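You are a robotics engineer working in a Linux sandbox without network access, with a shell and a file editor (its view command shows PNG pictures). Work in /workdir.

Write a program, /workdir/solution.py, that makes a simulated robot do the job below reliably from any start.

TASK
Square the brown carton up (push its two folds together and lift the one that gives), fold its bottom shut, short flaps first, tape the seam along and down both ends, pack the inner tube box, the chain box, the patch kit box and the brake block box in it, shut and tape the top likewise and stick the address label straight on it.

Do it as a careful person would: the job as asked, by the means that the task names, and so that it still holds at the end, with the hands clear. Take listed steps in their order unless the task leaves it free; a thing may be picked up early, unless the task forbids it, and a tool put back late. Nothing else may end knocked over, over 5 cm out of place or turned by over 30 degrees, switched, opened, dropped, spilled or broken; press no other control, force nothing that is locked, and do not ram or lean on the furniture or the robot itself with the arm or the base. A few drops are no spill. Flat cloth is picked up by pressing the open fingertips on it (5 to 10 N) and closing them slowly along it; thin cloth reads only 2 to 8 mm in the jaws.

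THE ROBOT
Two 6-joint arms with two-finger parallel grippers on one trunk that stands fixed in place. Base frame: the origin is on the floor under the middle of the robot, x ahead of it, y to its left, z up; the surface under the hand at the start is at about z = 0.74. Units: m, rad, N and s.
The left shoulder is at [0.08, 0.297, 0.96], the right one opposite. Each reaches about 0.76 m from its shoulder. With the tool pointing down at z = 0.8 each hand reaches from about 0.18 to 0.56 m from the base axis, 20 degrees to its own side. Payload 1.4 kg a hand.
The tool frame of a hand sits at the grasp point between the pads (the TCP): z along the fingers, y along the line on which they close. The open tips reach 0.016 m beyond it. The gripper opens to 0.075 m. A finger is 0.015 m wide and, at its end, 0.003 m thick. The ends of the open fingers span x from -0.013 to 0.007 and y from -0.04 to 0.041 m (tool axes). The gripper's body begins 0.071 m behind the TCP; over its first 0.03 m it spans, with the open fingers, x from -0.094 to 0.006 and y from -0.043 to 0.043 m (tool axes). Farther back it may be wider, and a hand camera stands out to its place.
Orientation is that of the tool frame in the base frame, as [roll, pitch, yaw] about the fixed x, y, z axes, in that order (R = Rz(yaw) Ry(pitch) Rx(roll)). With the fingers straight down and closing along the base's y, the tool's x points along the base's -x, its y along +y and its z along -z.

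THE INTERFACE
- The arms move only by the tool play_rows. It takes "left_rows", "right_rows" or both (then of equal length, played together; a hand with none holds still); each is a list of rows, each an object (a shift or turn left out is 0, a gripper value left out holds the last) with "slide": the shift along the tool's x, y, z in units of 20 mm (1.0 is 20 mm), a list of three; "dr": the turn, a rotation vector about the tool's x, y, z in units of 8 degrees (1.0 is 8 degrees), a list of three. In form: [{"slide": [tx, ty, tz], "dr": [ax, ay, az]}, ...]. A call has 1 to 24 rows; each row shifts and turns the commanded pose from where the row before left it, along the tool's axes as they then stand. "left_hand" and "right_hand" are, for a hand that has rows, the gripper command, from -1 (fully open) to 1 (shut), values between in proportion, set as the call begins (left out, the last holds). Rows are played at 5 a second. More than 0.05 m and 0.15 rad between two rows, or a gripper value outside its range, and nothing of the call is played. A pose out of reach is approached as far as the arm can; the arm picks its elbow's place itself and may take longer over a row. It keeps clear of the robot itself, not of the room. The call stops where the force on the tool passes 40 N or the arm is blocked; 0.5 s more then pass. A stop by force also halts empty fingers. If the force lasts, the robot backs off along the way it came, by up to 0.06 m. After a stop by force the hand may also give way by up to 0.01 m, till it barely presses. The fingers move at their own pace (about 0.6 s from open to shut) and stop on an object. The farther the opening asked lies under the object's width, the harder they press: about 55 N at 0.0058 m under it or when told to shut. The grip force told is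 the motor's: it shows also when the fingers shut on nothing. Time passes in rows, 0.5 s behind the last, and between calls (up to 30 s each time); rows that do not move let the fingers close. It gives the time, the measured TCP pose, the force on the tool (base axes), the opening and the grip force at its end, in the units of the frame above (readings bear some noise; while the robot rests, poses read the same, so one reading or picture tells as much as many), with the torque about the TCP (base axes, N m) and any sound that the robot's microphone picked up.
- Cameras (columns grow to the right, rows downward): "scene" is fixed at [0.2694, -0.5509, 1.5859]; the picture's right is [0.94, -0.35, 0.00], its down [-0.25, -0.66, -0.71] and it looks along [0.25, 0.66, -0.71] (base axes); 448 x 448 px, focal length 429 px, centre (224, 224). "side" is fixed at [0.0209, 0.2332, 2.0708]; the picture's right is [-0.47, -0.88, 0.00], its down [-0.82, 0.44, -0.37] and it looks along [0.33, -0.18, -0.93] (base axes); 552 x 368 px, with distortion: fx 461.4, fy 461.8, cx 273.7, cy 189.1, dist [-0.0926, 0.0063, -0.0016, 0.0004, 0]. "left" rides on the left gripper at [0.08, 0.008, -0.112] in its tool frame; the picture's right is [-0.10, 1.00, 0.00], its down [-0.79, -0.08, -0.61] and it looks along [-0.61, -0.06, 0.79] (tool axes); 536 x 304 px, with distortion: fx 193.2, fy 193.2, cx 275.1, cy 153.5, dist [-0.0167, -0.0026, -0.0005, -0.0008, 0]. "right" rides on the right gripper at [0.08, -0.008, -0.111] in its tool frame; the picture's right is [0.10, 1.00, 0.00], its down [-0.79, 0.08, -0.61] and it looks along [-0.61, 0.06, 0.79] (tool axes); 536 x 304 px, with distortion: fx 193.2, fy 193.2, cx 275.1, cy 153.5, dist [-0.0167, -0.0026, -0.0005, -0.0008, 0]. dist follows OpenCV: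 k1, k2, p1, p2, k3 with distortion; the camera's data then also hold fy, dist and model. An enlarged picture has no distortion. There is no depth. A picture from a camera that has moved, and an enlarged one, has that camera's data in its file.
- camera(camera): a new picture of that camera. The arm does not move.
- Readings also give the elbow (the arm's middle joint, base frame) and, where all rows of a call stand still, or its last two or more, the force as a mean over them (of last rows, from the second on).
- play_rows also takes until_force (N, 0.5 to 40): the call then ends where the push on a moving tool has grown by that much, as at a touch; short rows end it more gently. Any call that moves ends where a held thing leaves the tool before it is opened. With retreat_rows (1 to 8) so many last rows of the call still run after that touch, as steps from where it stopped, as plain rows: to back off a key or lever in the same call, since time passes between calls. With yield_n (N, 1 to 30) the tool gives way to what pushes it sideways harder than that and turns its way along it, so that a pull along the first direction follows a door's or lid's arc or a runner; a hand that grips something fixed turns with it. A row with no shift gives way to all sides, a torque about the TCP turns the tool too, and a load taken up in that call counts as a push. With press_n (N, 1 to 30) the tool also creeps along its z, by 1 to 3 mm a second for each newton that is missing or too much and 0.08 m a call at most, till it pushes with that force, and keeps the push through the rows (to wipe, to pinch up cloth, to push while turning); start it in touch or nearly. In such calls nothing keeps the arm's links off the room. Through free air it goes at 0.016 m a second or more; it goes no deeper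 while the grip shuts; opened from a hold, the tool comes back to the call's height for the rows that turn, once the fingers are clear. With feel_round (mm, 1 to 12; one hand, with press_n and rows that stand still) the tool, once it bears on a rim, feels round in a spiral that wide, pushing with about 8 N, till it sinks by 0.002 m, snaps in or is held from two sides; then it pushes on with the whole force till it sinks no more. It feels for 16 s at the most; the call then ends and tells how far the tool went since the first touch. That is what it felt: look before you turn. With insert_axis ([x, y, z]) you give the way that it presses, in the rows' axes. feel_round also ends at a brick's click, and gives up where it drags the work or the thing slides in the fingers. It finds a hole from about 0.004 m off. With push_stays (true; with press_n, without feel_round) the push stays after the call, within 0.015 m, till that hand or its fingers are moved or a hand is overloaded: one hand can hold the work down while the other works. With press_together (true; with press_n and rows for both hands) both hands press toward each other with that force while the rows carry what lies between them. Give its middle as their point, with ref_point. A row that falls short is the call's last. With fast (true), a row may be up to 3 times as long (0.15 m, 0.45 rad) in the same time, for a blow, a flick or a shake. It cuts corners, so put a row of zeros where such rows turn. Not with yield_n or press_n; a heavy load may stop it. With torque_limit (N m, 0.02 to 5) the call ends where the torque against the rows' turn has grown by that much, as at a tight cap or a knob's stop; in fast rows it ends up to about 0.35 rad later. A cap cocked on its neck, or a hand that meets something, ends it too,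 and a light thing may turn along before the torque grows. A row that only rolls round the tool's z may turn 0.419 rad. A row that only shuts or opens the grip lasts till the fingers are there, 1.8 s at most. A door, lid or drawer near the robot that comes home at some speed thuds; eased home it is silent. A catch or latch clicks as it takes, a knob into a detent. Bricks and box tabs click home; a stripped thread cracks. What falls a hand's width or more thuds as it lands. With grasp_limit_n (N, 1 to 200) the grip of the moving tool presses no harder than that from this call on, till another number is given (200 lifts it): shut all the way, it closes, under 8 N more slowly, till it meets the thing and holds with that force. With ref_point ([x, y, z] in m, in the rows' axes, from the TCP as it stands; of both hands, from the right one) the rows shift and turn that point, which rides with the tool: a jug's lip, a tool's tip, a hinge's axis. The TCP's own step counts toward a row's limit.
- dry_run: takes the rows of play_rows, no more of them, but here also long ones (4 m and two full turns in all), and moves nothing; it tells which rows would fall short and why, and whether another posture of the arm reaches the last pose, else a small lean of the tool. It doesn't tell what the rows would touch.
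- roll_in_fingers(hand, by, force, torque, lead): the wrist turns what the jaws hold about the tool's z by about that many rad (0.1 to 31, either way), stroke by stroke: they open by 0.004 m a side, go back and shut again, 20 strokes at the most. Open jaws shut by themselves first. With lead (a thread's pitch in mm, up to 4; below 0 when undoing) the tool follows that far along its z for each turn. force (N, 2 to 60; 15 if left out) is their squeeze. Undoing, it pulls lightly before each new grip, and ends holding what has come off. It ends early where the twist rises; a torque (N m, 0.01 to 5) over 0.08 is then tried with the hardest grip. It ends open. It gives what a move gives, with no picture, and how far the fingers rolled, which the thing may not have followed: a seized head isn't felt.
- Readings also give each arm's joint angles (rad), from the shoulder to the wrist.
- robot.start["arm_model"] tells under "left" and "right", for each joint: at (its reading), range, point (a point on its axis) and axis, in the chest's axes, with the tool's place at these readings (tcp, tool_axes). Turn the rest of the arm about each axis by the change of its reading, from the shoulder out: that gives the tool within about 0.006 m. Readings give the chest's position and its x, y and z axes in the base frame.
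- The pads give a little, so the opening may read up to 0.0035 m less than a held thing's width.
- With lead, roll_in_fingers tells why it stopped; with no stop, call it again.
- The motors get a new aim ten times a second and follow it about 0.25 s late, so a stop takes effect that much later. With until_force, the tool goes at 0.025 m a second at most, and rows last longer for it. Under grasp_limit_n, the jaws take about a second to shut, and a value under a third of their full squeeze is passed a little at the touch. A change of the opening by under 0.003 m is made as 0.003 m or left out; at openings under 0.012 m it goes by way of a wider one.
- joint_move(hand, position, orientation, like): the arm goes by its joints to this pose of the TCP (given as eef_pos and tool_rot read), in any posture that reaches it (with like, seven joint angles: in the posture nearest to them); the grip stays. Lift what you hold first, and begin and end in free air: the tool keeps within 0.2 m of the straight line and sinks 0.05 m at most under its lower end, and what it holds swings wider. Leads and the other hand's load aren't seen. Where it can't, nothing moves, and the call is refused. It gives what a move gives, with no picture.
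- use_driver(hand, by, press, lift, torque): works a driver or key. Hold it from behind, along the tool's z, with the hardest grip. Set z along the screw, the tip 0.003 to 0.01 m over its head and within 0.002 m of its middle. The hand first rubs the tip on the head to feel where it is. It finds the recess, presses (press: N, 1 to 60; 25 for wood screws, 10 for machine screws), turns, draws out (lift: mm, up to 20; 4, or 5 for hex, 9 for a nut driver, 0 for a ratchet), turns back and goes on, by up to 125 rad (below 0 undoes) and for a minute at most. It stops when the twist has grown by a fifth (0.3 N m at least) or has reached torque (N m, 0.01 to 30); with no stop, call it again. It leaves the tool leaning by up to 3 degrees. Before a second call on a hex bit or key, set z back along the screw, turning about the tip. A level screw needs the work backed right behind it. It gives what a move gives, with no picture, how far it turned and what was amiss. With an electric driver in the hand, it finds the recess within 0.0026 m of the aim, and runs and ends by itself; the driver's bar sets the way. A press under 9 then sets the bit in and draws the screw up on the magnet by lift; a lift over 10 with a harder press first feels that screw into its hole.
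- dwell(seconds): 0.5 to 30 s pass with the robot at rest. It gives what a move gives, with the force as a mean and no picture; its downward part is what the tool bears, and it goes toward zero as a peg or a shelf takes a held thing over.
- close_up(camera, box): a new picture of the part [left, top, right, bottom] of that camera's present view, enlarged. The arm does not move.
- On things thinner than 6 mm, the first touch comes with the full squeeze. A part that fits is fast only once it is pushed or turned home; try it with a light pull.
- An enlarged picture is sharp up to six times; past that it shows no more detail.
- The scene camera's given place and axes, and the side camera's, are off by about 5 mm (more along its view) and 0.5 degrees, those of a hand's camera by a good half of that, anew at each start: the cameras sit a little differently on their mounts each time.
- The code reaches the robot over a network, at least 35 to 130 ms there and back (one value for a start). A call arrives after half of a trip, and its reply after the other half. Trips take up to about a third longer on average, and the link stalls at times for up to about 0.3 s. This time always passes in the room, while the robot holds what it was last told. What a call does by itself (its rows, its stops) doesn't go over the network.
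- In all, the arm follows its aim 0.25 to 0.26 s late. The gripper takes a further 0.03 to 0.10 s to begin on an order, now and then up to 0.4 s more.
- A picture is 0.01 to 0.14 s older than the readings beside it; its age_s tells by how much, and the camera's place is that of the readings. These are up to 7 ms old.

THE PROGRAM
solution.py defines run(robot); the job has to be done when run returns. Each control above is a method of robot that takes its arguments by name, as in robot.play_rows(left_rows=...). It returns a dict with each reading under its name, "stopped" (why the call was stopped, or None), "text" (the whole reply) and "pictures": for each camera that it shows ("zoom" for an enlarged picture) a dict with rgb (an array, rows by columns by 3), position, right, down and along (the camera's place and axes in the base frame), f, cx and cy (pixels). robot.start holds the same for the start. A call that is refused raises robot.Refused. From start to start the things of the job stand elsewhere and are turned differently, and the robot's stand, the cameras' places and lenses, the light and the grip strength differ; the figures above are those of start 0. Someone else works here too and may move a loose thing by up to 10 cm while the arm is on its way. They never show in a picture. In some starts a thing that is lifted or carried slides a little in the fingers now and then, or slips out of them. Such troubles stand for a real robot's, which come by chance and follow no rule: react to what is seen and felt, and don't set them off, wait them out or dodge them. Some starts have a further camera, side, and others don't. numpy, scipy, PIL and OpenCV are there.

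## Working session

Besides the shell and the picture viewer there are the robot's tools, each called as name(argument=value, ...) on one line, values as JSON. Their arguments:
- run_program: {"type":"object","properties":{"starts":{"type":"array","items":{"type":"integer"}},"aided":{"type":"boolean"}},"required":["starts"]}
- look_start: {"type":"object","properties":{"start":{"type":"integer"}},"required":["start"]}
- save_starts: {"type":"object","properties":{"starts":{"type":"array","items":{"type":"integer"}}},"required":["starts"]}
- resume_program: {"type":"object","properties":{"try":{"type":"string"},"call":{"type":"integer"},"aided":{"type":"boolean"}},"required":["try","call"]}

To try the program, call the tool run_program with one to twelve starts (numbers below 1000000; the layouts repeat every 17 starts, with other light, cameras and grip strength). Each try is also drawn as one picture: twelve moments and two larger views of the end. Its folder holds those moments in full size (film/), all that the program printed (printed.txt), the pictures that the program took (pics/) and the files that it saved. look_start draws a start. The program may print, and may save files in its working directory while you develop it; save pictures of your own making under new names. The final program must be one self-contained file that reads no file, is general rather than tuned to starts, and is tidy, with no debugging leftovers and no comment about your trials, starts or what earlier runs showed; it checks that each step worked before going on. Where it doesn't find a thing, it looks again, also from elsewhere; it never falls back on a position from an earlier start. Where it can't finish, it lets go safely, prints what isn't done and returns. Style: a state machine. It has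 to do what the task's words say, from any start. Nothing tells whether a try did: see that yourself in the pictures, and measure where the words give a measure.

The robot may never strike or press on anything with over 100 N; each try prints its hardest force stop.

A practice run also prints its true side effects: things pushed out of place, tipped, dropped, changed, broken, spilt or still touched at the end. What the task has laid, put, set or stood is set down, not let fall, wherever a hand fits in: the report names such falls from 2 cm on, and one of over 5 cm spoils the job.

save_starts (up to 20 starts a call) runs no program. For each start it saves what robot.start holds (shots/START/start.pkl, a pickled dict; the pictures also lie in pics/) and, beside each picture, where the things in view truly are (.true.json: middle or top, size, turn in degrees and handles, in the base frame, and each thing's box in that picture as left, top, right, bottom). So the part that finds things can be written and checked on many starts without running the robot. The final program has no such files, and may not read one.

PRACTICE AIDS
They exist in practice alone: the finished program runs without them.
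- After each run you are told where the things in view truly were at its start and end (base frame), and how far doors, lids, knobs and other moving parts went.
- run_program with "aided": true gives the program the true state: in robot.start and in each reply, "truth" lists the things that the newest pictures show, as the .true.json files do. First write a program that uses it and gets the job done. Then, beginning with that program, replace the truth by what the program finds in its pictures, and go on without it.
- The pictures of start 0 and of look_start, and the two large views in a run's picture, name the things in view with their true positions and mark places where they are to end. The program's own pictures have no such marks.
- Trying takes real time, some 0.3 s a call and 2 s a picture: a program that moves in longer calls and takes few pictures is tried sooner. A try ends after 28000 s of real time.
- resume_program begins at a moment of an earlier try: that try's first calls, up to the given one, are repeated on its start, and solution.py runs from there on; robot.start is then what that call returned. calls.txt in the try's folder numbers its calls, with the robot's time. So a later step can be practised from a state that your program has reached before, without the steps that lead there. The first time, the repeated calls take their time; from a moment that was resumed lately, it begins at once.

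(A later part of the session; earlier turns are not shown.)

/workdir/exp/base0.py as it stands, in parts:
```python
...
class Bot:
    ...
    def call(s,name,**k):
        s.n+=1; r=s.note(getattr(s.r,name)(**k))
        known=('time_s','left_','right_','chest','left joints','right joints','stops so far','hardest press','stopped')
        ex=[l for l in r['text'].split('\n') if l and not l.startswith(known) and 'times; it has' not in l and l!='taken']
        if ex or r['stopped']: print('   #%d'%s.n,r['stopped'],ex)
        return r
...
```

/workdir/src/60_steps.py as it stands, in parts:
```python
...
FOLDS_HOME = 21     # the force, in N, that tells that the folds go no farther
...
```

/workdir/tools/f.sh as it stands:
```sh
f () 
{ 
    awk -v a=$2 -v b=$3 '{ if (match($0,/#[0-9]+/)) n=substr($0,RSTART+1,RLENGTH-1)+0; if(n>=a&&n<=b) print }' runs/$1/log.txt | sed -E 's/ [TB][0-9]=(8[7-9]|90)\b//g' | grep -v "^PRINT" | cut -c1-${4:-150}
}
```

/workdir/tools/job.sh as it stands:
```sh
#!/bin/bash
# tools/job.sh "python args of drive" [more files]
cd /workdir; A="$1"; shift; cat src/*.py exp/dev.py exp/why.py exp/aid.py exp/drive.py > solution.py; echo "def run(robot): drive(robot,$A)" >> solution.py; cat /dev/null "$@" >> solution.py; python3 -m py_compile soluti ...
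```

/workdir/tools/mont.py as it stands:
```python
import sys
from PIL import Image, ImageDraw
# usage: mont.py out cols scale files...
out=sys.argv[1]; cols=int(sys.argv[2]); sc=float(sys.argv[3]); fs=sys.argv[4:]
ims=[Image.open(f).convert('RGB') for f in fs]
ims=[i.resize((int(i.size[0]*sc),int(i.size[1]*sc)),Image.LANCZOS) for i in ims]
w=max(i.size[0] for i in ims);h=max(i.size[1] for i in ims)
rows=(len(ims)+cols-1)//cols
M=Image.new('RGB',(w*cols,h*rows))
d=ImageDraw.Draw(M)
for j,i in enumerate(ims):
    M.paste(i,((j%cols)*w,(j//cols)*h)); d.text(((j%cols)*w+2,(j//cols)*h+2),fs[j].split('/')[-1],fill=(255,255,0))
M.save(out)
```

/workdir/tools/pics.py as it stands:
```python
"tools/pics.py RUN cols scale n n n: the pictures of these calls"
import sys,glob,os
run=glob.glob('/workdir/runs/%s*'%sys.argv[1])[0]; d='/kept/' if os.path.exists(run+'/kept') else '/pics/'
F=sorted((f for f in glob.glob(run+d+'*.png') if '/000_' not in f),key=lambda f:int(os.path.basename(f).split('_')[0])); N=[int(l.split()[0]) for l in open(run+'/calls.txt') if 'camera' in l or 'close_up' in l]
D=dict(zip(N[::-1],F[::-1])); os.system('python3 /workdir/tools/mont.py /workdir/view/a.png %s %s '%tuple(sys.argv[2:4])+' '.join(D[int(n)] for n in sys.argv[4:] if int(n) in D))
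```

```bash
cd /workdir; source tools/f.sh; f 138_start156 274 383 150 | grep " box " ; f 134_start156 0 70 150 | grep " box " | tail -4; python3 tools/pics.py 138 4 0.7 $(awk '$1>332 && $1<384 && /close|camera/ {print $1}' runs/138*/calls.txt)
```

```text
#274 take_stock inner tube box [0.456 0.29  0.761] 4 | off 1 lslr 1.71/0.05 0s -0 +6 +0 yaw-0.1 
#274 take_stock chain box [0.358 0.171 0.755] -29 | off 1 lslr 2.20/0.27 0s +0 +1 +0 yaw-0.4 
#274 take_stock patch kit box [0.493 0.067 0.752] 16 | off 4 lslr 1.66/0.14 0s -1 +3 +0 yaw+0.8 
#274 take_stock brake block box [0.505 0.154 0.755] -72 | off 3 lslr 0.29/0.11 0s +0 +2 +0 yaw-0.3 
#333 take_stock inner tube box [0.455 0.29  0.761] 3 | off 1 lslr 2.40/0.00 0s -1 +5 +0 yaw-0.5 
#333 take_stock chain box [0.359 0.174 0.755] -22 | off 16 lslr 0.09/0.09 0s +1 +4 +0 yaw+6.6 <<<<14
#357 take_stock chain box [0.356 0.172 0.755] -29 | off 3 lslr 3.96/0.41 1s -2 +1 +0 yaw-0.1 
#357 take_stock patch kit box [0.494 0.067 0.752] 17 | off 2 lslr 0.37/0.12 0s -1 +3 +0 yaw+1.6 
#357 take_stock brake block box [0.508 0.154 0.755] -72 | off 3 lslr 0.00/0.00 0s +3 +3 +0 yaw-0.1 
#383 take_stock brake block box [0.509 0.153 0.755] -72 | off 4 lslr 2.07/0.85 1s +4 +1 +0 yaw-0.0 
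```

View /workdir/view/a.png

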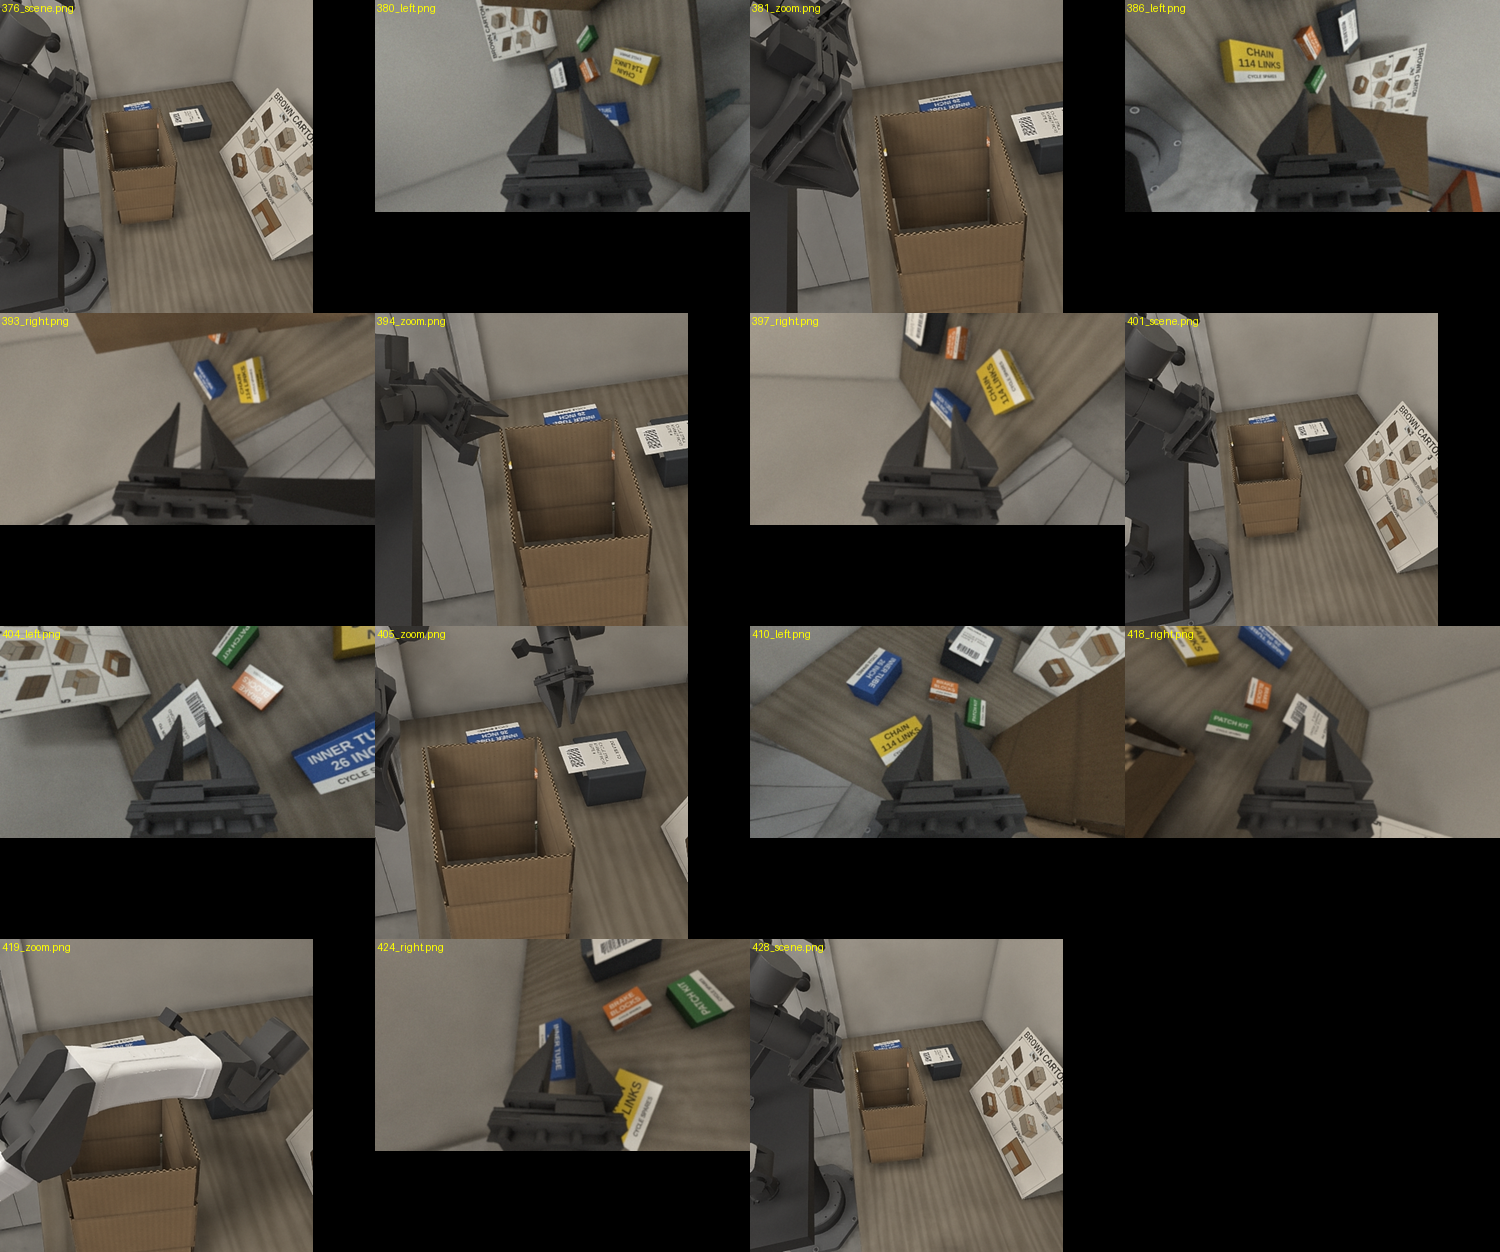

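```bash
cd /workdir; grep -n "class Rb" -A22 exp/*.py | cut -c1-190 | head -40; cat tools/mockall.sh; cd tools; python3 wrap.py; cd ..; awk 'length>120' src/*.py
```

```text
exp/replay.py:15:class Rb: pass
exp/replay.py-16-def load_survey(path):
exp/replay.py-17-    R,T,T0=pickle.load(open(path,'rb')); r=Rb(); r.start={**R[0][2],'pictures':{n:d for n,d,_ in R[:3]}}; H=Hands(r); W=World(); E=Eyes(H,W); cams={c.name:c for c in E.camer
exp/replay.py-18-    for n,d,rep in R: H.note(rep); P.append(Picture(cams[n],d,H)); P[-1].rgb=cv2.undistort(d['rgb'],np.r_[np.c_[np.diag(P[-1].focal),P[-1].middle],[UP]],np.array(d.get('dist
exp/replay.py-19-    E.learn_tints(P); return E,P,T
exp/replay.py-20-exec(open('/workdir/exp/aid.py').read())
exp/replay.py-21-def records(run):
exp/replay.py-22-    run=glob.glob('/workdir/runs/%s*'%run)[0]; out=[]
exp/replay.py-23-    with open(run+'/finds.pkl','rb') as f:
exp/replay.py-24-        while f.peek(1): out.append(dict(pickle.load(f),run=run))
exp/replay.py-25-    return out
exp/replay.py-26-@lru_cache(None)
exp/replay.py-27-def pic_files(run):
exp/replay.py-28-    F=sorted((f for f in glob.glob(run+'/kept/*.png') if '/000_' not in f),key=lambda f:int(os.path.basename(f).split('_')[0])); N=[int(l.split()[0]) for l in open(run+'/cal
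exp/replay.py-29-    for l in open(run+'/log.txt'):
exp/replay.py-30-        if ' refused ' in l: k=int(l.split()[0][1:]); N=[n+(n>=k) for n in N]
exp/replay.py-31-    return dict(zip(N[::-1],F[::-1]))
exp/replay.py-32-def scene_of(rec):
exp/replay.py-33-    r=rich(rec); H=Hands.__new__(Hands); H.left,H.right=H.arms=tuple(r['arms']); now=[a.read for a in H.arms]; H.sounds=''; H.note(dict(r['pictures'][0][3],text='')); E=eyes
exp/replay.py-34-    for name,n,d,rep in r['pictures']:
exp/replay.py-35-        H.note(dict(rep,text='')); f=pic_files(r['run'])[n] if n else r['run']+'/kept/000_%s.png'%name; rgb=cv2.imread(f)[...,::-1]; p=Picture(cams[name],dict(d,rgb=rgb),H)
exp/replay.py-36-        p.rgb=cv2.undistort(rgb,np.r_[np.c_[np.diag(p.focal),p.middle],[UP]],np.array(d.get('dist',np.zeros(5)))); P.append(p)
exp/replay.py-37-    for a,q in zip(H.arms,now): a.read=q
#!/bin/bash
cd /workdir; export OMP_NUM_THREADS=1; mkdir -p /tmp/m; echo "${@:-$(seq 0 16)}" | tr ' ' '\n' | xargs -P2 -I{} sh -c 'LAY={} python3 tools/mock.py $(({}%17)) > /tmp/m/{}.txt 2>&1'
for n in ${@:-$(seq 0 16)}; do echo "$n: $(grep -c '^===' /tmp/m/$n.txt) $(grep -E 'TROUBLE|Done|Error' /tmp/m/$n.txt | cut -c1-130 | head -3) $(tail -1 /tmp/m/$n.txt | cut -d, -f2)"; done
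```

```bash
cd /workdir; grep -n "_force" tools/mock.py | cut -c1-200; tools/job.sh "None,troubles=0"; time tools/mockall.sh 0 14; tools/job.sh "None,troubles=7"; cp -r src src_139
```

```text
0: 34 PRINT Done.  cpu 154.1
14: 32 PRINT Done.  cpu 266.2
real	4m26.640s
user	6m58.143s
sys	0m0.807s
```

run_program(starts=[167,168,169,170,171,173,174,175,182,183], aided=true)

```text
start 167: the program ran to its end; ended at 1551 s after 1057 calls; force stops 0; side effects: none; picture: runs/139_start167/film.png
truly, at the start (base frame, m): brown carton middle [0.4, -0.04, 0.742], turned -90.0 degrees; inner tube box middle [0.32, 0.155, 0.761], turned 2.0 degrees; brown carton inside top [0.355, -0.04, 0.823], turned -90.0 degrees; chain box middle [0.298, 0.248, 0.755], turned 59.0 degrees; patch kit box middle [0.45, 0.15, 0.752], turned -93.0 degrees; brake block box middle [0.423, 0.265, 0.755], turned -76.0 degrees; address label middle [0.575, 0.19, 0.815], turned -90.0 degrees; brown carton left bottom flap middle [0.313, -0.01, 0.748], turned to 0.0 degrees (shut 90.0, open 0.0); brown carton front bottom flap middle [0.309, -0.04, 0.742], turned to 0.0 degrees (shut 90.0, open 0.0); brown carton left wall middle [0.4, -0.01, 0.748], turned to 2.0 degrees (shut 90.0, open 0.0); brown carton back bottom flap middle [0.309, -0.2, 0.751], turned to 0.0 degrees (shut 90.0, open 0.0); brown carton right bottom flap middle [0.312, -0.23, 0.745], turned to -0.0 degrees (shut 90.0, open 0.0); brown carton back wall middle [0.4, -0.2, 0.751], turned to 178.0 degrees (shut 90.0, open 0.0); brown carton left top flap middle [0.487, -0.01, 0.748], turned to 0.0 degrees (shut 90.0, open 0.0); brown carton front top flap middle [0.491, -0.04, 0.742], turned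 to 0.0 degrees (shut 90.0, open 0.0); label feeder middle [0.601, 0.19, 0.777], turned -90.0 degrees
truly, at the end (base frame, m): brown carton middle [0.477, -0.087, 0.792], turned -91.0 degrees; inner tube box middle [0.394, -0.139, 0.768], turned 90.0 degrees; brown carton inside top [0.395, -0.086, 0.748], turned -91.0 degrees; chain box middle [0.398, -0.03, 0.762], turned 89.0 degrees; patch kit box middle [0.397, -0.146, 0.801], turned 90.0 degrees; brake block box middle [0.399, -0.028, 0.792], turned 89.0 degrees; address label middle [0.36, -0.097, 0.845], turned -180.0 degrees; brown carton right top flap middle [0.393, -0.16, 0.839], turned to 90.0 degrees (shut 90.0, open 0.0); brown carton back top flap middle [0.354, -0.09, 0.843], turned to 90.2 degrees (shut 90.0, open 0.0); brown carton right wall middle [0.394, -0.2, 0.792], turned to 88.3 degrees (shut 90.0, open 0.0); brown carton front top flap middle [0.437, -0.087, 0.843], turned to 90.2 degrees (shut 90.0, open 0.0)
truly, parts that move: brown carton left bottom flap turns from 90 (shut) to 0 (open) degrees: 0 at the start, 0 to 117.2 on the way, 89.7 at the end; brown carton front bottom flap turns from 90 (shut) to 0 (open) degrees: 0 at the start, -1.9 to 90.3 on the way, 90 at the end; brown carton left wall turns from 90 (shut) to 0 (open) degrees: 2 at the start, 2 to 135 on the way, 88.3 at the end; brown carton back bottom flap turns from 90 (shut) to 0 (open) degrees: 0 at the start, -2.6 to 90.3 on the way, 90 at the end; brown carton right bottom flap turns from 90 (shut) to 0 (open) degrees: -0 at the start, -0 to 111.7 on the way, 89.7 at the end; brown carton back wall turns from 90 (shut) to 0 (open) degrees: 178 at the start, 45 to 178 on the way, 91.7 at the end; brown carton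 left top flap turns from 90 (shut) to 0 (open) degrees: 0 at the start, -0.8 to 109.9 on the way, 90 at the end; brown carton front top flap turns from 90 (shut) to 0 (open) degrees: 0 at the start, 0 to 90.3 on the way, 90.2 at the end
tape_far_end: a move was cut short: left hand out of reach, approached as far as the arm can: row 4 (row 4: the arm would meet the other arm; short by
Done.

start 168: the program ran to its end; ended at 1436 s after 988 calls; force stops 0; side effects: none; picture: runs/139_start168/film.png
truly, at the start (base frame, m): inner tube box middle [0.452, 0.116, 0.761], turned 168.0 degrees; brown carton inside top [0.455, -0.09, 0.823], turned -90.0 degrees; chain box middle [0.586, 0.09, 0.755], turned 106.0 degrees; patch kit box middle [0.56, 0.218, 0.752], turned -93.0 degrees; brake block box middle [0.494, 0.295, 0.755], turned 16.0 degrees; address label middle [0.675, 0.14, 0.815], turned -90.0 degrees; brown carton front bottom flap middle [0.409, -0.09, 0.742], turned to 0.0 degrees (shut 90.0, open 0.0); brown carton left bottom flap middle [0.413, -0.06, 0.748], turned to 0.0 degrees (shut 90.0, open 0.0); brown carton back bottom flap middle [0.409, -0.25, 0.751], turned to 0.0 degrees (shut 90.0, open 0.0); brown carton right bottom flap middle [0.412, -0.28, 0.745], turned to -0.0 degrees (shut 90.0, open 0.0); brown carton left wall middle [0.5, -0.06, 0.748], turned to 2.0 degrees (shut 90.0, open 0.0); brown carton back wall middle [0.5, -0.25, 0.751], turned to 178.0 degrees (shut 90.0, open 0.0); brown carton right wall middle [0.5, -0.28, 0.745], turned to 2.0 degrees (shut 90.0, open 0.0); brown carton left top flap middle [0.587, -0.06, 0.748], turned to 0.0 degrees (shut 90.0, open 0.0); brown carton front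 top flap middle [0.591, -0.09, 0.742], turned to 0.0 degrees (shut 90.0, open 0.0); brown carton back top flap middle [0.591, -0.25, 0.751], turned to 0.0 degrees (shut 90.0, open 0.0)
truly, at the end (base frame, m): brown carton middle [0.486, -0.092, 0.792], turned -88.0 degrees; inner tube box middle [0.409, -0.145, 0.768], turned 92.0 degrees; brown carton inside top [0.405, -0.095, 0.748], turned -88.0 degrees; chain box middle [0.405, -0.032, 0.762], turned -88.0 degrees; patch kit box middle [0.407, -0.156, 0.801], turned -89.0 degrees; brake block box middle [0.405, -0.035, 0.792], turned 91.0 degrees; address label middle [0.368, -0.104, 0.846], turned -178.0 degrees; brown carton right top flap middle [0.407, -0.165, 0.839], turned to 90.0 degrees (shut 90.0, open 0.0); brown carton back top flap middle [0.364, -0.095, 0.843], turned to 90.3 degrees (shut 90.0, open 0.0); brown carton right wall middle [0.408, -0.206, 0.792], turned to 90.2 degrees (shut 90.0, open 0.0); brown carton front top flap middle [0.446, -0.093, 0.843], turned to 90.2 degrees (shut 90.0, open 0.0); brown carton back wall middle [0.323, -0.097, 0.792], turned to 89.8 degrees (shut 90.0, open 0.0); door middle [-0.099, 0.472, 0.999], turned to 0.0 degrees (shut 0.0, open 100.0)
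truly, parts that move: brown carton front bottom flap turns from 90 (shut) to 0 (open) degrees: 0 at the start, 0 to 90.3 on the way, 90 at the end; brown carton left bottom flap turns from 90 (shut) to 0 (open) degrees: 0 at the start, -4.8 to 119.3 on the way, 89.7 at the end; brown carton back bottom flap turns from 90 (shut) to 0 (open) degrees: 0 at the start, -0.2 to 90.3 on the way, 90 at the end; brown carton right bottom flap turns from 90 (shut) to 0 (open) degrees: -0 at the start, -3.1 to 115.8 on the way, 89.7 at the end; brown carton left wall turns from 90 (shut) to 0 (open) degrees: 2 at the start, 2 to 135 on the way, 90.2 at the end; brown carton back wall turns from 90 (shut) to 0 (open) degrees: 178 at the start, 45 to 178 on the way, 89.8 at the end; brown carton right wall turns from 90 (shut) to 0 (open) degrees: 2 at the start, 2 to 135 on the way, 90.2 at the end; brown carton left top flap turns from 90 (shut) to 0 (open) degrees: 0 at the start, 0 to 110.8 on the way, 90 at the end
Done.

start 169: the program ran to its end; ended at 1561 s after 1039 calls; force stops 0; side effects: none; picture: runs/139_start169/film.png
truly, at the start (base frame, m): brown carton middle [0.449, -0.021, 0.742], turned -65.0 degrees; inner tube box middle [0.378, 0.254, 0.761], turned 150.0 degrees; brown carton inside top [0.409, -0.04, 0.823], turned -65.0 degrees; chain box middle [0.381, 0.375, 0.755], turned 108.0 degrees; patch kit box middle [0.529, 0.236, 0.752], turned -152.0 degrees; brake block box middle [0.656, 0.364, 0.755], turned 73.0 degrees; address label middle [0.687, 0.215, 0.815], turned -97.0 degrees; brown carton left bottom flap middle [0.357, -0.031, 0.748], turned to 0.0 degrees (shut 90.0, open 0.0); brown carton front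 bottom flap middle [0.367, -0.06, 0.742], turned to 0.0 degrees (shut 90.0, open 0.0); brown carton left wall middle [0.436, 0.007, 0.748], turned to 2.0 degrees (shut 90.0, open 0.0); brown carton back bottom flap middle [0.435, -0.204, 0.751], turned to 0.0 degrees (shut 90.0, open 0.0); brown carton left top flap middle [0.515, 0.044, 0.748], turned to 0.0 degrees (shut 90.0, open 0.0); brown carton back wall middle [0.517, -0.165, 0.751], turned to 178.0 degrees (shut 90.0, open 0.0); brown carton front top flap middle [0.532, 0.018, 0.742], turned to 0.0 degrees (shut 90.0, open 0.0); brown carton back top flap middle [0.6, -0.126, 0.751], turned to 0.0 degrees (shut 90.0, open 0.0)
truly, at the end (base frame, m): brown carton middle [0.485, -0.087, 0.792], turned -90.0 degrees; inner tube box middle [0.402, -0.14, 0.768], turned 90.0 degrees; chain box middle [0.406, -0.025, 0.762], turned -90.0 degrees; patch kit box middle [0.4, -0.151, 0.801], turned 90.0 degrees; brake block box middle [0.406, -0.033, 0.792], turned 89.0 degrees; address label middle [0.365, -0.095, 0.845], turned -180.0 degrees; brown carton right top flap middle [0.402, -0.159, 0.839], turned to 90.0 degrees (shut 90.0, open 0.0); brown carton back top flap middle [0.362, -0.09, 0.843], turned to 90.3 degrees (shut 90.0, open 0.0); brown carton right wall middle [0.403, -0.2, 0.792], turned to 88.8 degrees (shut 90.0, open 0.0); brown carton front top flap middle [0.444, -0.087, 0.843], turned to 90.2 degrees (shut 90.0, open 0.0)
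truly, parts that move: brown carton left bottom flap turns from 90 (shut) to 0 (open) degrees: 0 at the start, 0 to 119.3 on the way, 89.7 at the end; brown carton front bottom flap turns from 90 (shut) to 0 (open) degrees: 0 at the start, 0 to 90.3 on the way, 90 at the end; brown carton left wall turns from 90 (shut) to 0 (open) degrees: 2 at the start, 2 to 135 on the way, 88.8 at the end; brown carton back bottom flap turns from 90 (shut) to 0 (open) degrees: 0 at the start, -6.4 to 90.3 on the way, 90 at the end; brown carton left top flap turns from 90 (shut) to 0 (open) degrees: 0 at the start, 0 to 108.4 on the way, 90 at the end; brown carton back wall turns from 90 (shut) to 0 (open) degrees: 178 at the start, 45 to 178 on the way, 91.2 at the end; brown carton front top flap turns from 90 (shut) to 0 (open) degrees: 0 at the start, -4.1 to 90.3 on the way, 90.2 at the end; brown carton back top flap turns from 90 (shut) to 0 (open) degrees: 0 at the start, -0.1 to 90.3 on the way, 90.3 at the end
tape_far_end: a move was cut short: left hand out of reach, approached as far as the arm can: row 2 (row 2: the arm would meet the other arm; short by
Done.

start 170: the program ran to its end; ended at 1568 s after 1042 calls; force stops 1, the hardest at 40 N; side effects: none; picture: runs/139_start170/film.png
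truly, at the start (base frame, m): brown carton middle [0.45, 0.01, 0.742], turned -90.0 degrees; inner tube box middle [0.333, 0.246, 0.761], turned 156.0 degrees; brown carton inside top [0.405, 0.01, 0.823], turned -90.0 degrees; chain box middle [0.392, 0.388, 0.755], turned 113.0 degrees; patch kit box middle [0.627, 0.092, 0.752], turned 46.0 degrees; brake block box middle [0.491, 0.398, 0.755], turned 154.0 degrees; address label middle [0.625, 0.24, 0.815], turned -90.0 degrees; red tape gun middle [0.498, -0.383, 0.769], turned 5.0 degrees; brown carton left bottom flap middle [0.363, 0.04, 0.748], turned to 0.0 degrees (shut 90.0, open 0.0); brown carton right bottom flap middle [0.362, -0.18, 0.745], turned to -0.0 degrees (shut 90.0, open 0.0); brown carton back bottom flap middle [0.359, -0.15, 0.751], turned to 0.0 degrees (shut 90.0, open 0.0); brown carton front bottom flap middle [0.359, 0.01, 0.742], turned to 0.0 degrees (shut 90.0, open 0.0); brown carton left wall middle [0.45, 0.04, 0.748], turned to 2.0 degrees (shut 90.0, open 0.0); brown carton back wall middle [0.45, -0.15, 0.751], turned to 178.0 degrees (shut 90.0, open 0.0); brown carton left top flap middle [0.537, 0.04, 0.748], turned to 0.0 degrees (shut 90.0, open 0.0); brown carton right top flap middle [0.537, -0.18, 0.745], turned to -0.0 degrees (shut 90.0, open 0.0)
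truly, at the end (base frame, m): brown carton middle [0.471, -0.096, 0.792], turned -95.0 degrees; inner tube box middle [0.385, -0.141, 0.768], turned 86.0 degrees; brown carton inside top [0.39, -0.089, 0.748], turned -95.0 degrees; chain box middle [0.397, -0.029, 0.762], turned 84.0 degrees; patch kit box middle [0.385, -0.151, 0.801], turned -94.0 degrees; brake block box middle [0.393, -0.031, 0.792], turned -96.0 degrees; address label middle [0.347, -0.094, 0.845], turned 175.0 degrees; brown carton right top flap middle [0.383, -0.161, 0.839], turned to 90.0 degrees (shut 90.0, open 0.0); brown carton back top flap middle [0.349, -0.089, 0.843], turned to 90.3 degrees (shut 90.0, open 0.0); brown carton right wall middle [0.38, -0.202, 0.792], turned to 88.5 degrees (shut 90.0, open 0.0); brown carton front top flap middle [0.431, -0.092, 0.843], turned to 90.2 degrees (shut 90.0, open 0.0)
truly, parts that move: brown carton left bottom flap turns from 90 (shut) to 0 (open) degrees: 0 at the start, 0 to 112.9 on the way, 89.7 at the end; brown carton right bottom flap turns from 90 (shut) to 0 (open) degrees: -0 at the start, -0 to 114 on the way, 89.7 at the end; brown carton back bottom flap turns from 90 (shut) to 0 (open) degrees: 0 at the start, -1.5 to 90.3 on the way, 90 at the end; brown carton front bottom flap turns from 90 (shut) to 0 (open) degrees: 0 at the start, -1.5 to 90.3 on the way, 90 at the end; brown carton left wall turns from 90 (shut) to 0 (open) degrees: 2 at the start, 2 to 135 on the way, 88.5 at the end; brown carton back wall turns from 90 (shut) to 0 (open) degrees: 178 at the start, 45 to 178 on the way, 91.5 at the end; brown carton left top flap turns from 90 (shut) to 0 (open) degrees: 0 at the start, 0 to 107.7 on the way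, 90 at the end; brown carton right top flap turns from 90 (shut) to 0 (open) degrees: -0 at the start, -0 to 107.5 on the way, 90 at the end
fold_short_flaps: the carton has gone askew
Done.

start 171: the program ran to its end; ended at 1555 s after 997 calls; force stops 0; side effects: none; picture: runs/139_start171/film.png
truly, at the start (base frame, m): brown carton middle [0.352, -0.032, 0.742], turned -91.0 degrees; inner tube box middle [0.38, 0.217, 0.761], turned 26.0 degrees; brown carton inside top [0.307, -0.031, 0.823], turned -91.0 degrees; chain box middle [0.356, 0.404, 0.755], turned 135.0 degrees; patch kit box middle [0.491, 0.152, 0.752], turned -108.0 degrees; brake block box middle [0.466, 0.344, 0.755], turned -97.0 degrees; address label middle [0.599, 0.275, 0.815], turned -95.0 degrees; brown carton left bottom flap middle [0.265, 0.0, 0.748], turned to 0.0 degrees (shut 90.0, open 0.0); brown carton front bottom flap middle [0.26, -0.03, 0.742], turned to 0.0 degrees (shut 90.0, open 0.0); brown carton left wall middle [0.352, -0.002, 0.748], turned to 2.0 degrees (shut 90.0, open 0.0); brown carton back bottom flap middle [0.257, -0.19, 0.751], turned to 0.0 degrees (shut 90.0, open 0.0); brown carton left top flap middle [0.44, -0.004, 0.748], turned to 0.0 degrees (shut 90.0, open 0.0); brown carton front top flap middle [0.443, -0.034, 0.742], turned to 0.0 degrees (shut 90.0, open 0.0); brown carton back wall middle [0.348, -0.192, 0.751], turned to 178.0 degrees (shut 90.0, open 0.0); brown carton right bottom flap middle [0.26, -0.22, 0.745], turned to -0.0 degrees (shut 90.0, open 0.0); brown carton right wall middle [0.348, -0.222, 0.745], turned to 2.0 degrees (shut 90.0, open 0.0)
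truly, at the end (base frame, m): brown carton middle [0.479, -0.095, 0.792], turned -95.0 degrees; inner tube box middle [0.391, -0.143, 0.768], turned -95.0 degrees; chain box middle [0.403, -0.032, 0.762], turned -96.0 degrees; patch kit box middle [0.393, -0.145, 0.801], turned 87.0 degrees; brake block box middle [0.403, -0.036, 0.792], turned 85.0 degrees; address label middle [0.353, -0.097, 0.845], turned 175.0 degrees; brown carton right top flap middle [0.391, -0.162, 0.839], turned to 90.0 degrees (shut 90.0, open 0.0); brown carton back top flap middle [0.356, -0.089, 0.843], turned to 90.2 degrees (shut 90.0, open 0.0); brown carton right wall middle [0.388, -0.202, 0.792], turned to 88.5 degrees (shut 90.0, open 0.0); brown carton front top flap middle [0.439, -0.092, 0.843], turned to 90.2 degrees (shut 90.0, open 0.0)
truly, parts that move: brown carton left bottom flap turns from 90 (shut) to 0 (open) degrees: 0 at the start, 0 to 118.8 on the way, 89.7 at the end; brown carton front bottom flap turns from 90 (shut) to 0 (open) degrees: 0 at the start, -2 to 90.3 on the way, 90 at the end; brown carton left wall turns from 90 (shut) to 0 (open) degrees: 2 at the start, 2 to 135 on the way, 88.5 at the end; brown carton back bottom flap turns from 90 (shut) to 0 (open) degrees: 0 at the start, -0.2 to 90.3 on the way, 90 at the end; brown carton left top flap turns from 90 (shut) to 0 (open) degrees: 0 at the start, -2.5 to 107.6 on the way, 90 at the end; brown carton front top flap turns from 90 (shut) to 0 (open) degrees: 0 at the start, 0 to 90.3 on the way, 90.2 at the end; brown carton back wall turns from 90 (shut) to 0 (open) degrees: 178 at the start, 45 to 178 on the way, 91.5 at the end; brown carton right bottom flap turns from 90 (shut) to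 0 (open) degrees: -0 at the start, -0 to 115.1 on the way, 89.7 at the end
tape_far_end: a move was cut short: right hand out of reach, approached as far as the arm can: row 7 (row 7: the arm would meet the robot's body; shor
Done.

start 173: the program ran to its end; ended at 1433 s after 973 calls; force stops 0; side effects: none; picture: runs/139_start173/film.png
truly, at the start (base frame, m): inner tube box middle [0.461, 0.283, 0.761], turned -176.0 degrees; brown carton inside top [0.405, -0.09, 0.823], turned -90.0 degrees; chain box middle [0.363, 0.169, 0.755], turned -29.0 degrees; patch kit box middle [0.5, 0.062, 0.752], turned 15.0 degrees; brake block box middle [0.51, 0.15, 0.755], turned -72.0 degrees; address label middle [0.625, 0.14, 0.815], turned -90.0 degrees; brown carton front bottom flap middle [0.359, -0.09, 0.742], turned to 0.0 degrees (shut 90.0, open 0.0); brown carton left bottom flap middle [0.363, -0.06, 0.748], turned to 0.0 degrees (shut 90.0, open 0.0); brown carton back bottom flap middle [0.359, -0.25, 0.751], turned to 0.0 degrees (shut 90.0, open 0.0); brown carton left wall middle [0.45, -0.06, 0.748], turned to 2.0 degrees (shut 90.0, open 0.0); brown carton back wall middle [0.45, -0.25, 0.751], turned to 178.0 degrees (shut 90.0, open 0.0); brown carton left top flap middle [0.537, -0.06, 0.748], turned to 0.0 degrees (shut 90.0, open 0.0); brown carton front top flap middle [0.541, -0.09, 0.742], turned to 0.0 degrees (shut 90.0, open 0.0); brown carton back top flap middle [0.541, -0.25, 0.751], turned to 0.0 degrees (shut 90.0, open 0.0); label feeder middle [0.651, 0.14, 0.777], turned -90.0 degrees
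truly, at the end (base frame, m): brown carton middle [0.478, -0.117, 0.792], turned -94.0 degrees; inner tube box middle [0.392, -0.165, 0.768], turned 85.0 degrees; brown carton inside top [0.396, -0.111, 0.748], turned -94.0 degrees; chain box middle [0.401, -0.052, 0.762], turned 85.0 degrees; patch kit box middle [0.393, -0.173, 0.801], turned -94.0 degrees; address label middle [0.356, -0.114, 0.845], turned 177.0 degrees; brown carton right top flap middle [0.391, -0.183, 0.839], turned to 90.0 degrees (shut 90.0, open 0.0); brown carton back top flap middle [0.355, -0.111, 0.843], turned to 90.3 degrees (shut 90.0, open 0.0); brown carton right wall middle [0.388, -0.224, 0.792], turned to 89.2 degrees (shut 90.0, open 0.0); brown carton front top flap middle [0.437, -0.114, 0.843], turned to 90.2 degrees (shut 90.0, open 0.0); brown carton back wall middle [0.314, -0.108, 0.792], turned to 90.8 degrees (shut 90.0, open 0.0); brown carton left top flap middle [0.401, -0.041, 0.839], turned to 90.0 degrees (shut 90.0, open 0.0)
truly, parts that move: brown carton front bottom flap turns from 90 (shut) to 0 (open) degrees: 0 at the start, 0 to 90.3 on the way, 90 at the end; brown carton left bottom flap turns from 90 (shut) to 0 (open) degrees: 0 at the start, 0 to 115.3 on the way, 89.7 at the end; brown carton back bottom flap turns from 90 (shut) to 0 (open) degrees: 0 at the start, 0 to 90.3 on the way, 90 at the end; brown carton left wall turns from 90 (shut) to 0 (open) degrees: 2 at the start, 2 to 135 on the way, 89.2 at the end; brown carton back wall turns from 90 (shut) to 0 (open) degrees: 178 at the start, 45 to 178 on the way, 90.8 at the end; brown carton left top flap turns from 90 (shut) to 0 (open) degrees: 0 at the start, 0 to 109.4 on the way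, 90 at the end; brown carton front top flap turns from 90 (shut) to 0 (open) degrees: 0 at the start, -1.5 to 90.3 on the way, 90.2 at the end; brown carton back top flap turns from 90 (shut) to 0 (open) degrees: 0 at the start, -0.3 to 90.3 on the way, 90.3 at the end
Done.

start 174: the program ran to its end; ended at 1525 s after 968 calls; force stops 0; side effects: none; picture: runs/139_start174/film.png
truly, at the start (base frame, m): brown carton middle [0.39, -0.052, 0.742], turned -80.0 degrees; inner tube box middle [0.29, 0.131, 0.761], turned 22.0 degrees; brown carton inside top [0.346, -0.06, 0.824], turned -80.0 degrees; chain box middle [0.621, 0.273, 0.755], turned 168.0 degrees; patch kit box middle [0.411, 0.27, 0.752], turned 179.0 degrees; brake block box middle [0.377, 0.363, 0.755], turned -77.0 degrees; address label middle [0.612, 0.159, 0.815], turned -88.0 degrees; brown carton left bottom flap middle [0.299, -0.038, 0.748], turned to 0.0 degrees (shut 90.0, open 0.0); brown carton front bottom flap middle [0.3, -0.068, 0.742], turned to 0.0 degrees (shut 90.0, open 0.0); brown carton left wall middle [0.385, -0.022, 0.748], turned to 2.0 degrees (shut 90.0, open 0.0); brown carton back bottom flap middle [0.329, -0.226, 0.751], turned to 0.0 degrees (shut 90.0, open 0.0); brown carton back wall middle [0.419, -0.209, 0.751], turned to 178.0 degrees (shut 90.0, open 0.0); brown carton right bottom flap middle [0.338, -0.255, 0.745], turned to -0.0 degrees (shut 90.0, open 0.0); brown carton left top flap middle [0.471, -0.007, 0.748], turned to 0.0 degrees (shut 90.0, open 0.0); brown carton front top flap middle [0.48, -0.036, 0.742], turned to 0.0 degrees (shut 90.0, open 0.0); brown carton right wall middle [0.424, -0.239, 0.745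], turned to 2.0 degrees (shut 90.0, open 0.0)
truly, at the end (base frame, m): brown carton middle [0.483, -0.088, 0.792], turned -90.0 degrees; inner tube box middle [0.402, -0.139, 0.768], turned 93.0 degrees; brown carton inside top [0.402, -0.088, 0.748], turned -90.0 degrees; chain box middle [0.403, -0.028, 0.762], turned 90.0 degrees; patch kit box middle [0.402, -0.156, 0.801], turned 90.0 degrees; brake block box middle [0.403, -0.032, 0.792], turned 90.0 degrees; address label middle [0.363, -0.102, 0.846], turned 180.0 degrees; brown carton right top flap middle [0.402, -0.16, 0.839], turned to 90.0 degrees (shut 90.0, open 0.0); brown carton back top flap middle [0.36, -0.089, 0.843], turned to 90.3 degrees (shut 90.0, open 0.0); brown carton right wall middle [0.402, -0.201, 0.792], turned to 89.5 degrees (shut 90.0, open 0.0); brown carton front top flap middle [0.443, -0.088, 0.843], turned to 90.2 degrees (shut 90.0, open 0.0)
truly, parts that move: brown carton left bottom flap turns from 90 (shut) to 0 (open) degrees: 0 at the start, -1.7 to 116.2 on the way, 89.7 at the end; brown carton front bottom flap turns from 90 (shut) to 0 (open) degrees: 0 at the start, 0 to 90.3 on the way, 90 at the end; brown carton left wall turns from 90 (shut) to 0 (open) degrees: 2 at the start, 2 to 135 on the way, 89.5 at the end; brown carton back bottom flap turns from 90 (shut) to 0 (open) degrees: 0 at the start, -0.4 to 90.3 on the way, 90 at the end; brown carton back wall turns from 90 (shut) to 0 (open) degrees: 178 at the start, 45 to 178 on the way, 90.5 at the end; brown carton right bottom flap turns from 90 (shut) to 0 (open) degrees: -0 at the start, -2 to 112.2 on the way, 89.7 at the end; brown carton left top flap turns from 90 (shut) to 0 (open)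 degrees: 0 at the start, -1.7 to 109 on the way, 90 at the end; brown carton front top flap turns from 90 (shut) to 0 (open) degrees: 0 at the start, -0.7 to 90.3 on the way, 90.2 at the end
Done.

start 175: the program ran to its end; ended at 1418 s after 946 calls; force stops 0; side effects: none; picture: runs/139_start175/film.png
truly, at the start (base frame, m): brown carton middle [0.415, -0.05, 0.742], turned -88.0 degrees; inner tube box middle [0.331, 0.156, 0.761], turned -46.0 degrees; brown carton inside top [0.371, -0.052, 0.823], turned -88.0 degrees; chain box middle [0.323, 0.282, 0.755], turned 25.0 degrees; patch kit box middle [0.446, 0.122, 0.752], turned -42.0 degrees; brake block box middle [0.469, 0.213, 0.755], turned -114.0 degrees; address label middle [0.585, 0.239, 0.815], turned -120.0 degrees; brown carton left bottom flap middle [0.327, -0.024, 0.748], turned to 0.0 degrees (shut 90.0, open 0.0); brown carton front bottom flap middle [0.324, -0.054, 0.742], turned to 0.0 degrees (shut 90.0, open 0.0); brown carton left wall middle [0.414, -0.02, 0.748], turned to 2.0 degrees (shut 90.0, open 0.0); brown carton back bottom flap middle [0.33, -0.214, 0.751], turned to 0.0 degrees (shut 90.0, open 0.0); brown carton right bottom flap middle [0.335, -0.244, 0.745], turned to -0.0 degrees (shut 90.0, open 0.0); brown carton left top flap middle [0.501, -0.017, 0.748], turned to 0.0 degrees (shut 90.0, open 0.0); brown carton back wall middle [0.422, -0.21, 0.751], turned to 178.0 degrees (shut 90.0, open 0.0); brown carton front top flap middle [0.507, -0.047, 0.742], turned to 0.0 degrees (shut 90.0, open 0.0); brown carton right wall middle [0.423, -0.241, 0.745], turned to 2.0 degrees (shut 90.0, open 0.0)
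truly, at the end (base frame, m): brown carton middle [0.485, -0.09, 0.792], turned -89.0 degrees; inner tube box middle [0.405, -0.144, 0.768], turned 91.0 degrees; brown carton inside top [0.404, -0.091, 0.748], turned -89.0 degrees; chain box middle [0.404, -0.03, 0.762], turned -89.0 degrees; patch kit box middle [0.404, -0.153, 0.801], turned -88.0 degrees; brake block box middle [0.403, -0.035, 0.792], turned 91.0 degrees; address label middle [0.359, -0.101, 0.845], turned -179.0 degrees; brown carton right top flap middle [0.404, -0.163, 0.839], turned to 90.0 degrees (shut 90.0, open 0.0); brown carton back top flap middle [0.362, -0.094, 0.843], turned to 90.3 degrees (shut 90.0, open 0.0); brown carton right wall middle [0.405, -0.204, 0.792], turned to 89.3 degrees (shut 90.0, open 0.0); brown carton front top flap middle [0.445, -0.091, 0.843], turned to 90.2 degrees (shut 90.0, open 0.0); brown carton back wall middle [0.322, -0.094, 0.792], turned to 90.7 degrees (shut 90.0, open 0.0)
truly, parts that move: brown carton left bottom flap turns from 90 (shut) to 0 (open) degrees: 0 at the start, 0 to 121.8 on the way, 89.7 at the end; brown carton front bottom flap turns from 90 (shut) to 0 (open) degrees: 0 at the start, -1.5 to 90.3 on the way, 90 at the end; brown carton left wall turns from 90 (shut) to 0 (open) degrees: 2 at the start, 2 to 135 on the way, 89.3 at the end; brown carton back bottom flap turns from 90 (shut) to 0 (open) degrees: 0 at the start, -0.3 to 90.2 on the way, 90 at the end; brown carton right bottom flap turns from 90 (shut) to 0 (open) degrees: -0 at the start, -0 to 113.6 on the way, 89.7 at the end; brown carton left top flap turns from 90 (shut) to 0 (open) degrees: 0 at the start, -3.4 to 108.2 on the way, 90 at the end;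 brown carton back wall turns from 90 (shut) to 0 (open) degrees: 178 at the start, 45 to 178 on the way, 90.7 at the end; brown carton front top flap turns from 90 (shut) to 0 (open) degrees: 0 at the start, -0.1 to 90.3 on the way, 90.2 at the end
Done.

start 182: the program ran to its end; ended at 1546 s after 1023 calls; force stops 0; side effects: none; picture: runs/139_start182/film.png
truly, at the start (base frame, m): brown carton middle [0.414, -0.019, 0.742], turned -79.0 degrees; inner tube box middle [0.356, 0.189, 0.761], turned 35.0 degrees; brown carton inside top [0.37, -0.027, 0.823], turned -79.0 degrees; chain box middle [0.266, 0.328, 0.755], turned -77.0 degrees; patch kit box middle [0.407, 0.366, 0.752], turned 91.0 degrees; brake block box middle [0.556, 0.13, 0.755], turned -95.0 degrees; address label middle [0.507, 0.254, 0.815], turned -69.0 degrees; brown carton left bottom flap middle [0.322, -0.005, 0.748], turned to 0.0 degrees (shut 90.0, open 0.0); brown carton front bottom flap middle [0.324, -0.036, 0.742], turned to 0.0 degrees (shut 90.0, open 0.0); brown carton left wall middle [0.408, 0.011, 0.748], turned to 2.0 degrees (shut 90.0, open 0.0); brown carton back bottom flap middle [0.353, -0.193, 0.751], turned to 0.0 degrees (shut 90.0, open 0.0); label feeder middle [0.531, 0.264, 0.777], turned -69.0 degrees; brown carton back wall middle [0.443, -0.176, 0.751], turned to 178.0 degrees (shut 90.0, open 0.0); brown carton left top flap middle [0.494, 0.027, 0.748], turned to 0.0 degrees (shut 90.0, open 0.0); brown carton front top flap middle [0.503, -0.002, 0.742], turned to 0.0 degrees (shut 90.0, open 0.0); brown carton back top flap middle [0.533, -0.159, 0.751], turned to 0.0 degrees (shut 90.0, open 0.0)
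truly, at the end (base frame, m): brown carton middle [0.48, -0.096, 0.792], turned -91.0 degrees; inner tube box middle [0.398, -0.15, 0.768], turned -91.0 degrees; chain box middle [0.403, -0.037, 0.762], turned 89.0 degrees; patch kit box middle [0.397, -0.154, 0.801], turned -91.0 degrees; brake block box middle [0.398, -0.039, 0.792], turned 89.0 degrees; address label middle [0.357, -0.102, 0.845], turned 179.0 degrees; brown carton right top flap middle [0.396, -0.166, 0.839], turned to 90.0 degrees (shut 90.0, open 0.0); brown carton back top flap middle [0.357, -0.095, 0.843], turned to 90.3 degrees (shut 90.0, open 0.0); brown carton right wall middle [0.395, -0.207, 0.792], turned to 89.5 degrees (shut 90.0, open 0.0); brown carton front top flap middle [0.439, -0.095, 0.843], turned to 90.2 degrees (shut 90.0, open 0.0)
truly, parts that move: brown carton left bottom flap turns from 90 (shut) to 0 (open) degrees: 0 at the start, 0 to 116.7 on the way, 89.7 at the end; brown carton front bottom flap turns from 90 (shut) to 0 (open) degrees: 0 at the start, 0 to 90.3 on the way, 90 at the end; brown carton left wall turns from 90 (shut) to 0 (open) degrees: 2 at the start, 2 to 135 on the way, 89.5 at the end; brown carton back bottom flap turns from 90 (shut) to 0 (open) degrees: 0 at the start, 0 to 90.3 on the way, 90 at the end; brown carton back wall turns from 90 (shut) to 0 (open) degrees: 178 at the start, 45 to 178 on the way, 90.5 at the end; brown carton left top flap turns from 90 (shut) to 0 (open) degrees: 0 at the start, 0 to 109.5 on the way, 90 at the end; brown carton front top flap turns from 90 (shut) to 0 (open) degrees: 0 at the start, -0.2 to 90.3 on the way, 90.2 at the end; brown carton back top flap turns from 90 (shut) to 0 (open) degrees: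 0 at the start, -0.2 to 90.3 on the way, 90.3 at the end
Done.

start 183: the program ran to its end; ended at 1655 s after 1069 calls; force stops 0; side effects: none; picture: runs/139_start183/film.png
truly, at the start (base frame, m): brown carton middle [0.251, -0.009, 0.742], turned -85.0 degrees; inner tube box middle [0.255, 0.173, 0.761], turned 6.0 degrees; brown carton inside top [0.206, -0.013, 0.823], turned -85.0 degrees; chain box middle [0.253, 0.266, 0.755], turned 4.0 degrees; patch kit box middle [0.441, 0.356, 0.752], turned 10.0 degrees; brake block box middle [0.352, 0.261, 0.755], turned 90.0 degrees; address label middle [0.489, 0.179, 0.815], turned -77.0 degrees; brown carton left wall middle [0.248, 0.021, 0.748], turned to 2.0 degrees (shut 90.0, open 0.0); brown carton left top flap middle [0.335, 0.03, 0.748], turned to 0.0 degrees (shut 90.0, open 0.0); brown carton front top flap middle [0.342, 0.0, 0.742], turned to 0.0 degrees (shut 90.0, open 0.0); brown carton left bottom flap middle [0.161, 0.013, 0.748], turned to 0.0 degrees (shut 90.0, open 0.0); brown carton front bottom flap middle [0.16, -0.017, 0.742], turned to 0.0 degrees (shut 90.0, open 0.0); brown carton back wall middle [0.266, -0.168, 0.751], turned to 178.0 degrees (shut 90.0, open 0.0); brown carton back top flap middle [0.357, -0.159, 0.751], turned to 0.0 degrees (shut 90.0, open 0.0); brown carton back bottom flap middle [0.175, -0.176, 0.751], turned to 0.0 degrees (shut 90.0, open 0.0); brown carton right wall middle [0.269, -0.198, 0.745], turned to 2.0 degrees (shut 90.0, open 0.0)
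truly, at the end (base frame, m): brown carton middle [0.487, -0.093, 0.792], turned -94.0 degrees; inner tube box middle [0.403, -0.143, 0.768], turned 86.0 degrees; chain box middle [0.413, -0.028, 0.762], turned -94.0 degrees; brake block box middle [0.411, -0.032, 0.792], turned -93.0 degrees; address label middle [0.362, -0.091, 0.846], turned 177.0 degrees; brown carton right top flap middle [0.4, -0.161, 0.839], turned to 90.0 degrees (shut 90.0, open 0.0); brown carton back top flap middle [0.364, -0.09, 0.843], turned to 90.2 degrees (shut 90.0, open 0.0); brown carton right wall middle [0.398, -0.202, 0.792], turned to 88.2 degrees (shut 90.0, open 0.0); brown carton front top flap middle [0.447, -0.091, 0.843], turned to 90.2 degrees (shut 90.0, open 0.0)
truly, parts that move: brown carton left wall turns from 90 (shut) to 0 (open) degrees: 2 at the start, 2 to 135 on the way, 88.2 at the end; brown carton left top flap turns from 90 (shut) to 0 (open) degrees: 0 at the start, -4.4 to 110.7 on the way, 90 at the end; brown carton front top flap turns from 90 (shut) to 0 (open) degrees: 0 at the start, -1.2 to 90.3 on the way, 90.2 at the end; brown carton left bottom flap turns from 90 (shut) to 0 (open) degrees: 0 at the start, 0 to 113.4 on the way, 89.7 at the end; brown carton front bottom flap turns from 90 (shut) to 0 (open) degrees: 0 at the start, -1.5 to 90.3 on the way, 90 at the end; brown carton back wall turns from 90 (shut) to 0 (open) degrees: 178 at the start, 45 to 178 on the way, 91.8 at the end; brown carton back top flap turns from 90 (shut) to 0 (open) degrees: 0 at the start, -0.3 to 90.3 on the way, 90.2 at the end; brown carton back bottom flap turns from 90 (shut) to 0 (open) degrees: 0 at the start, -1.5 to 90.3 on the way, 90 at the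 end
pack: a move was cut short: stopped in row 7 (left hand): the held thing left the tool; the commanded pose is now the measured one
pack: a move was cut short: stopped in row 1 (left hand): the held thing left the tool; the commanded pose is now the measured one
Done.
```

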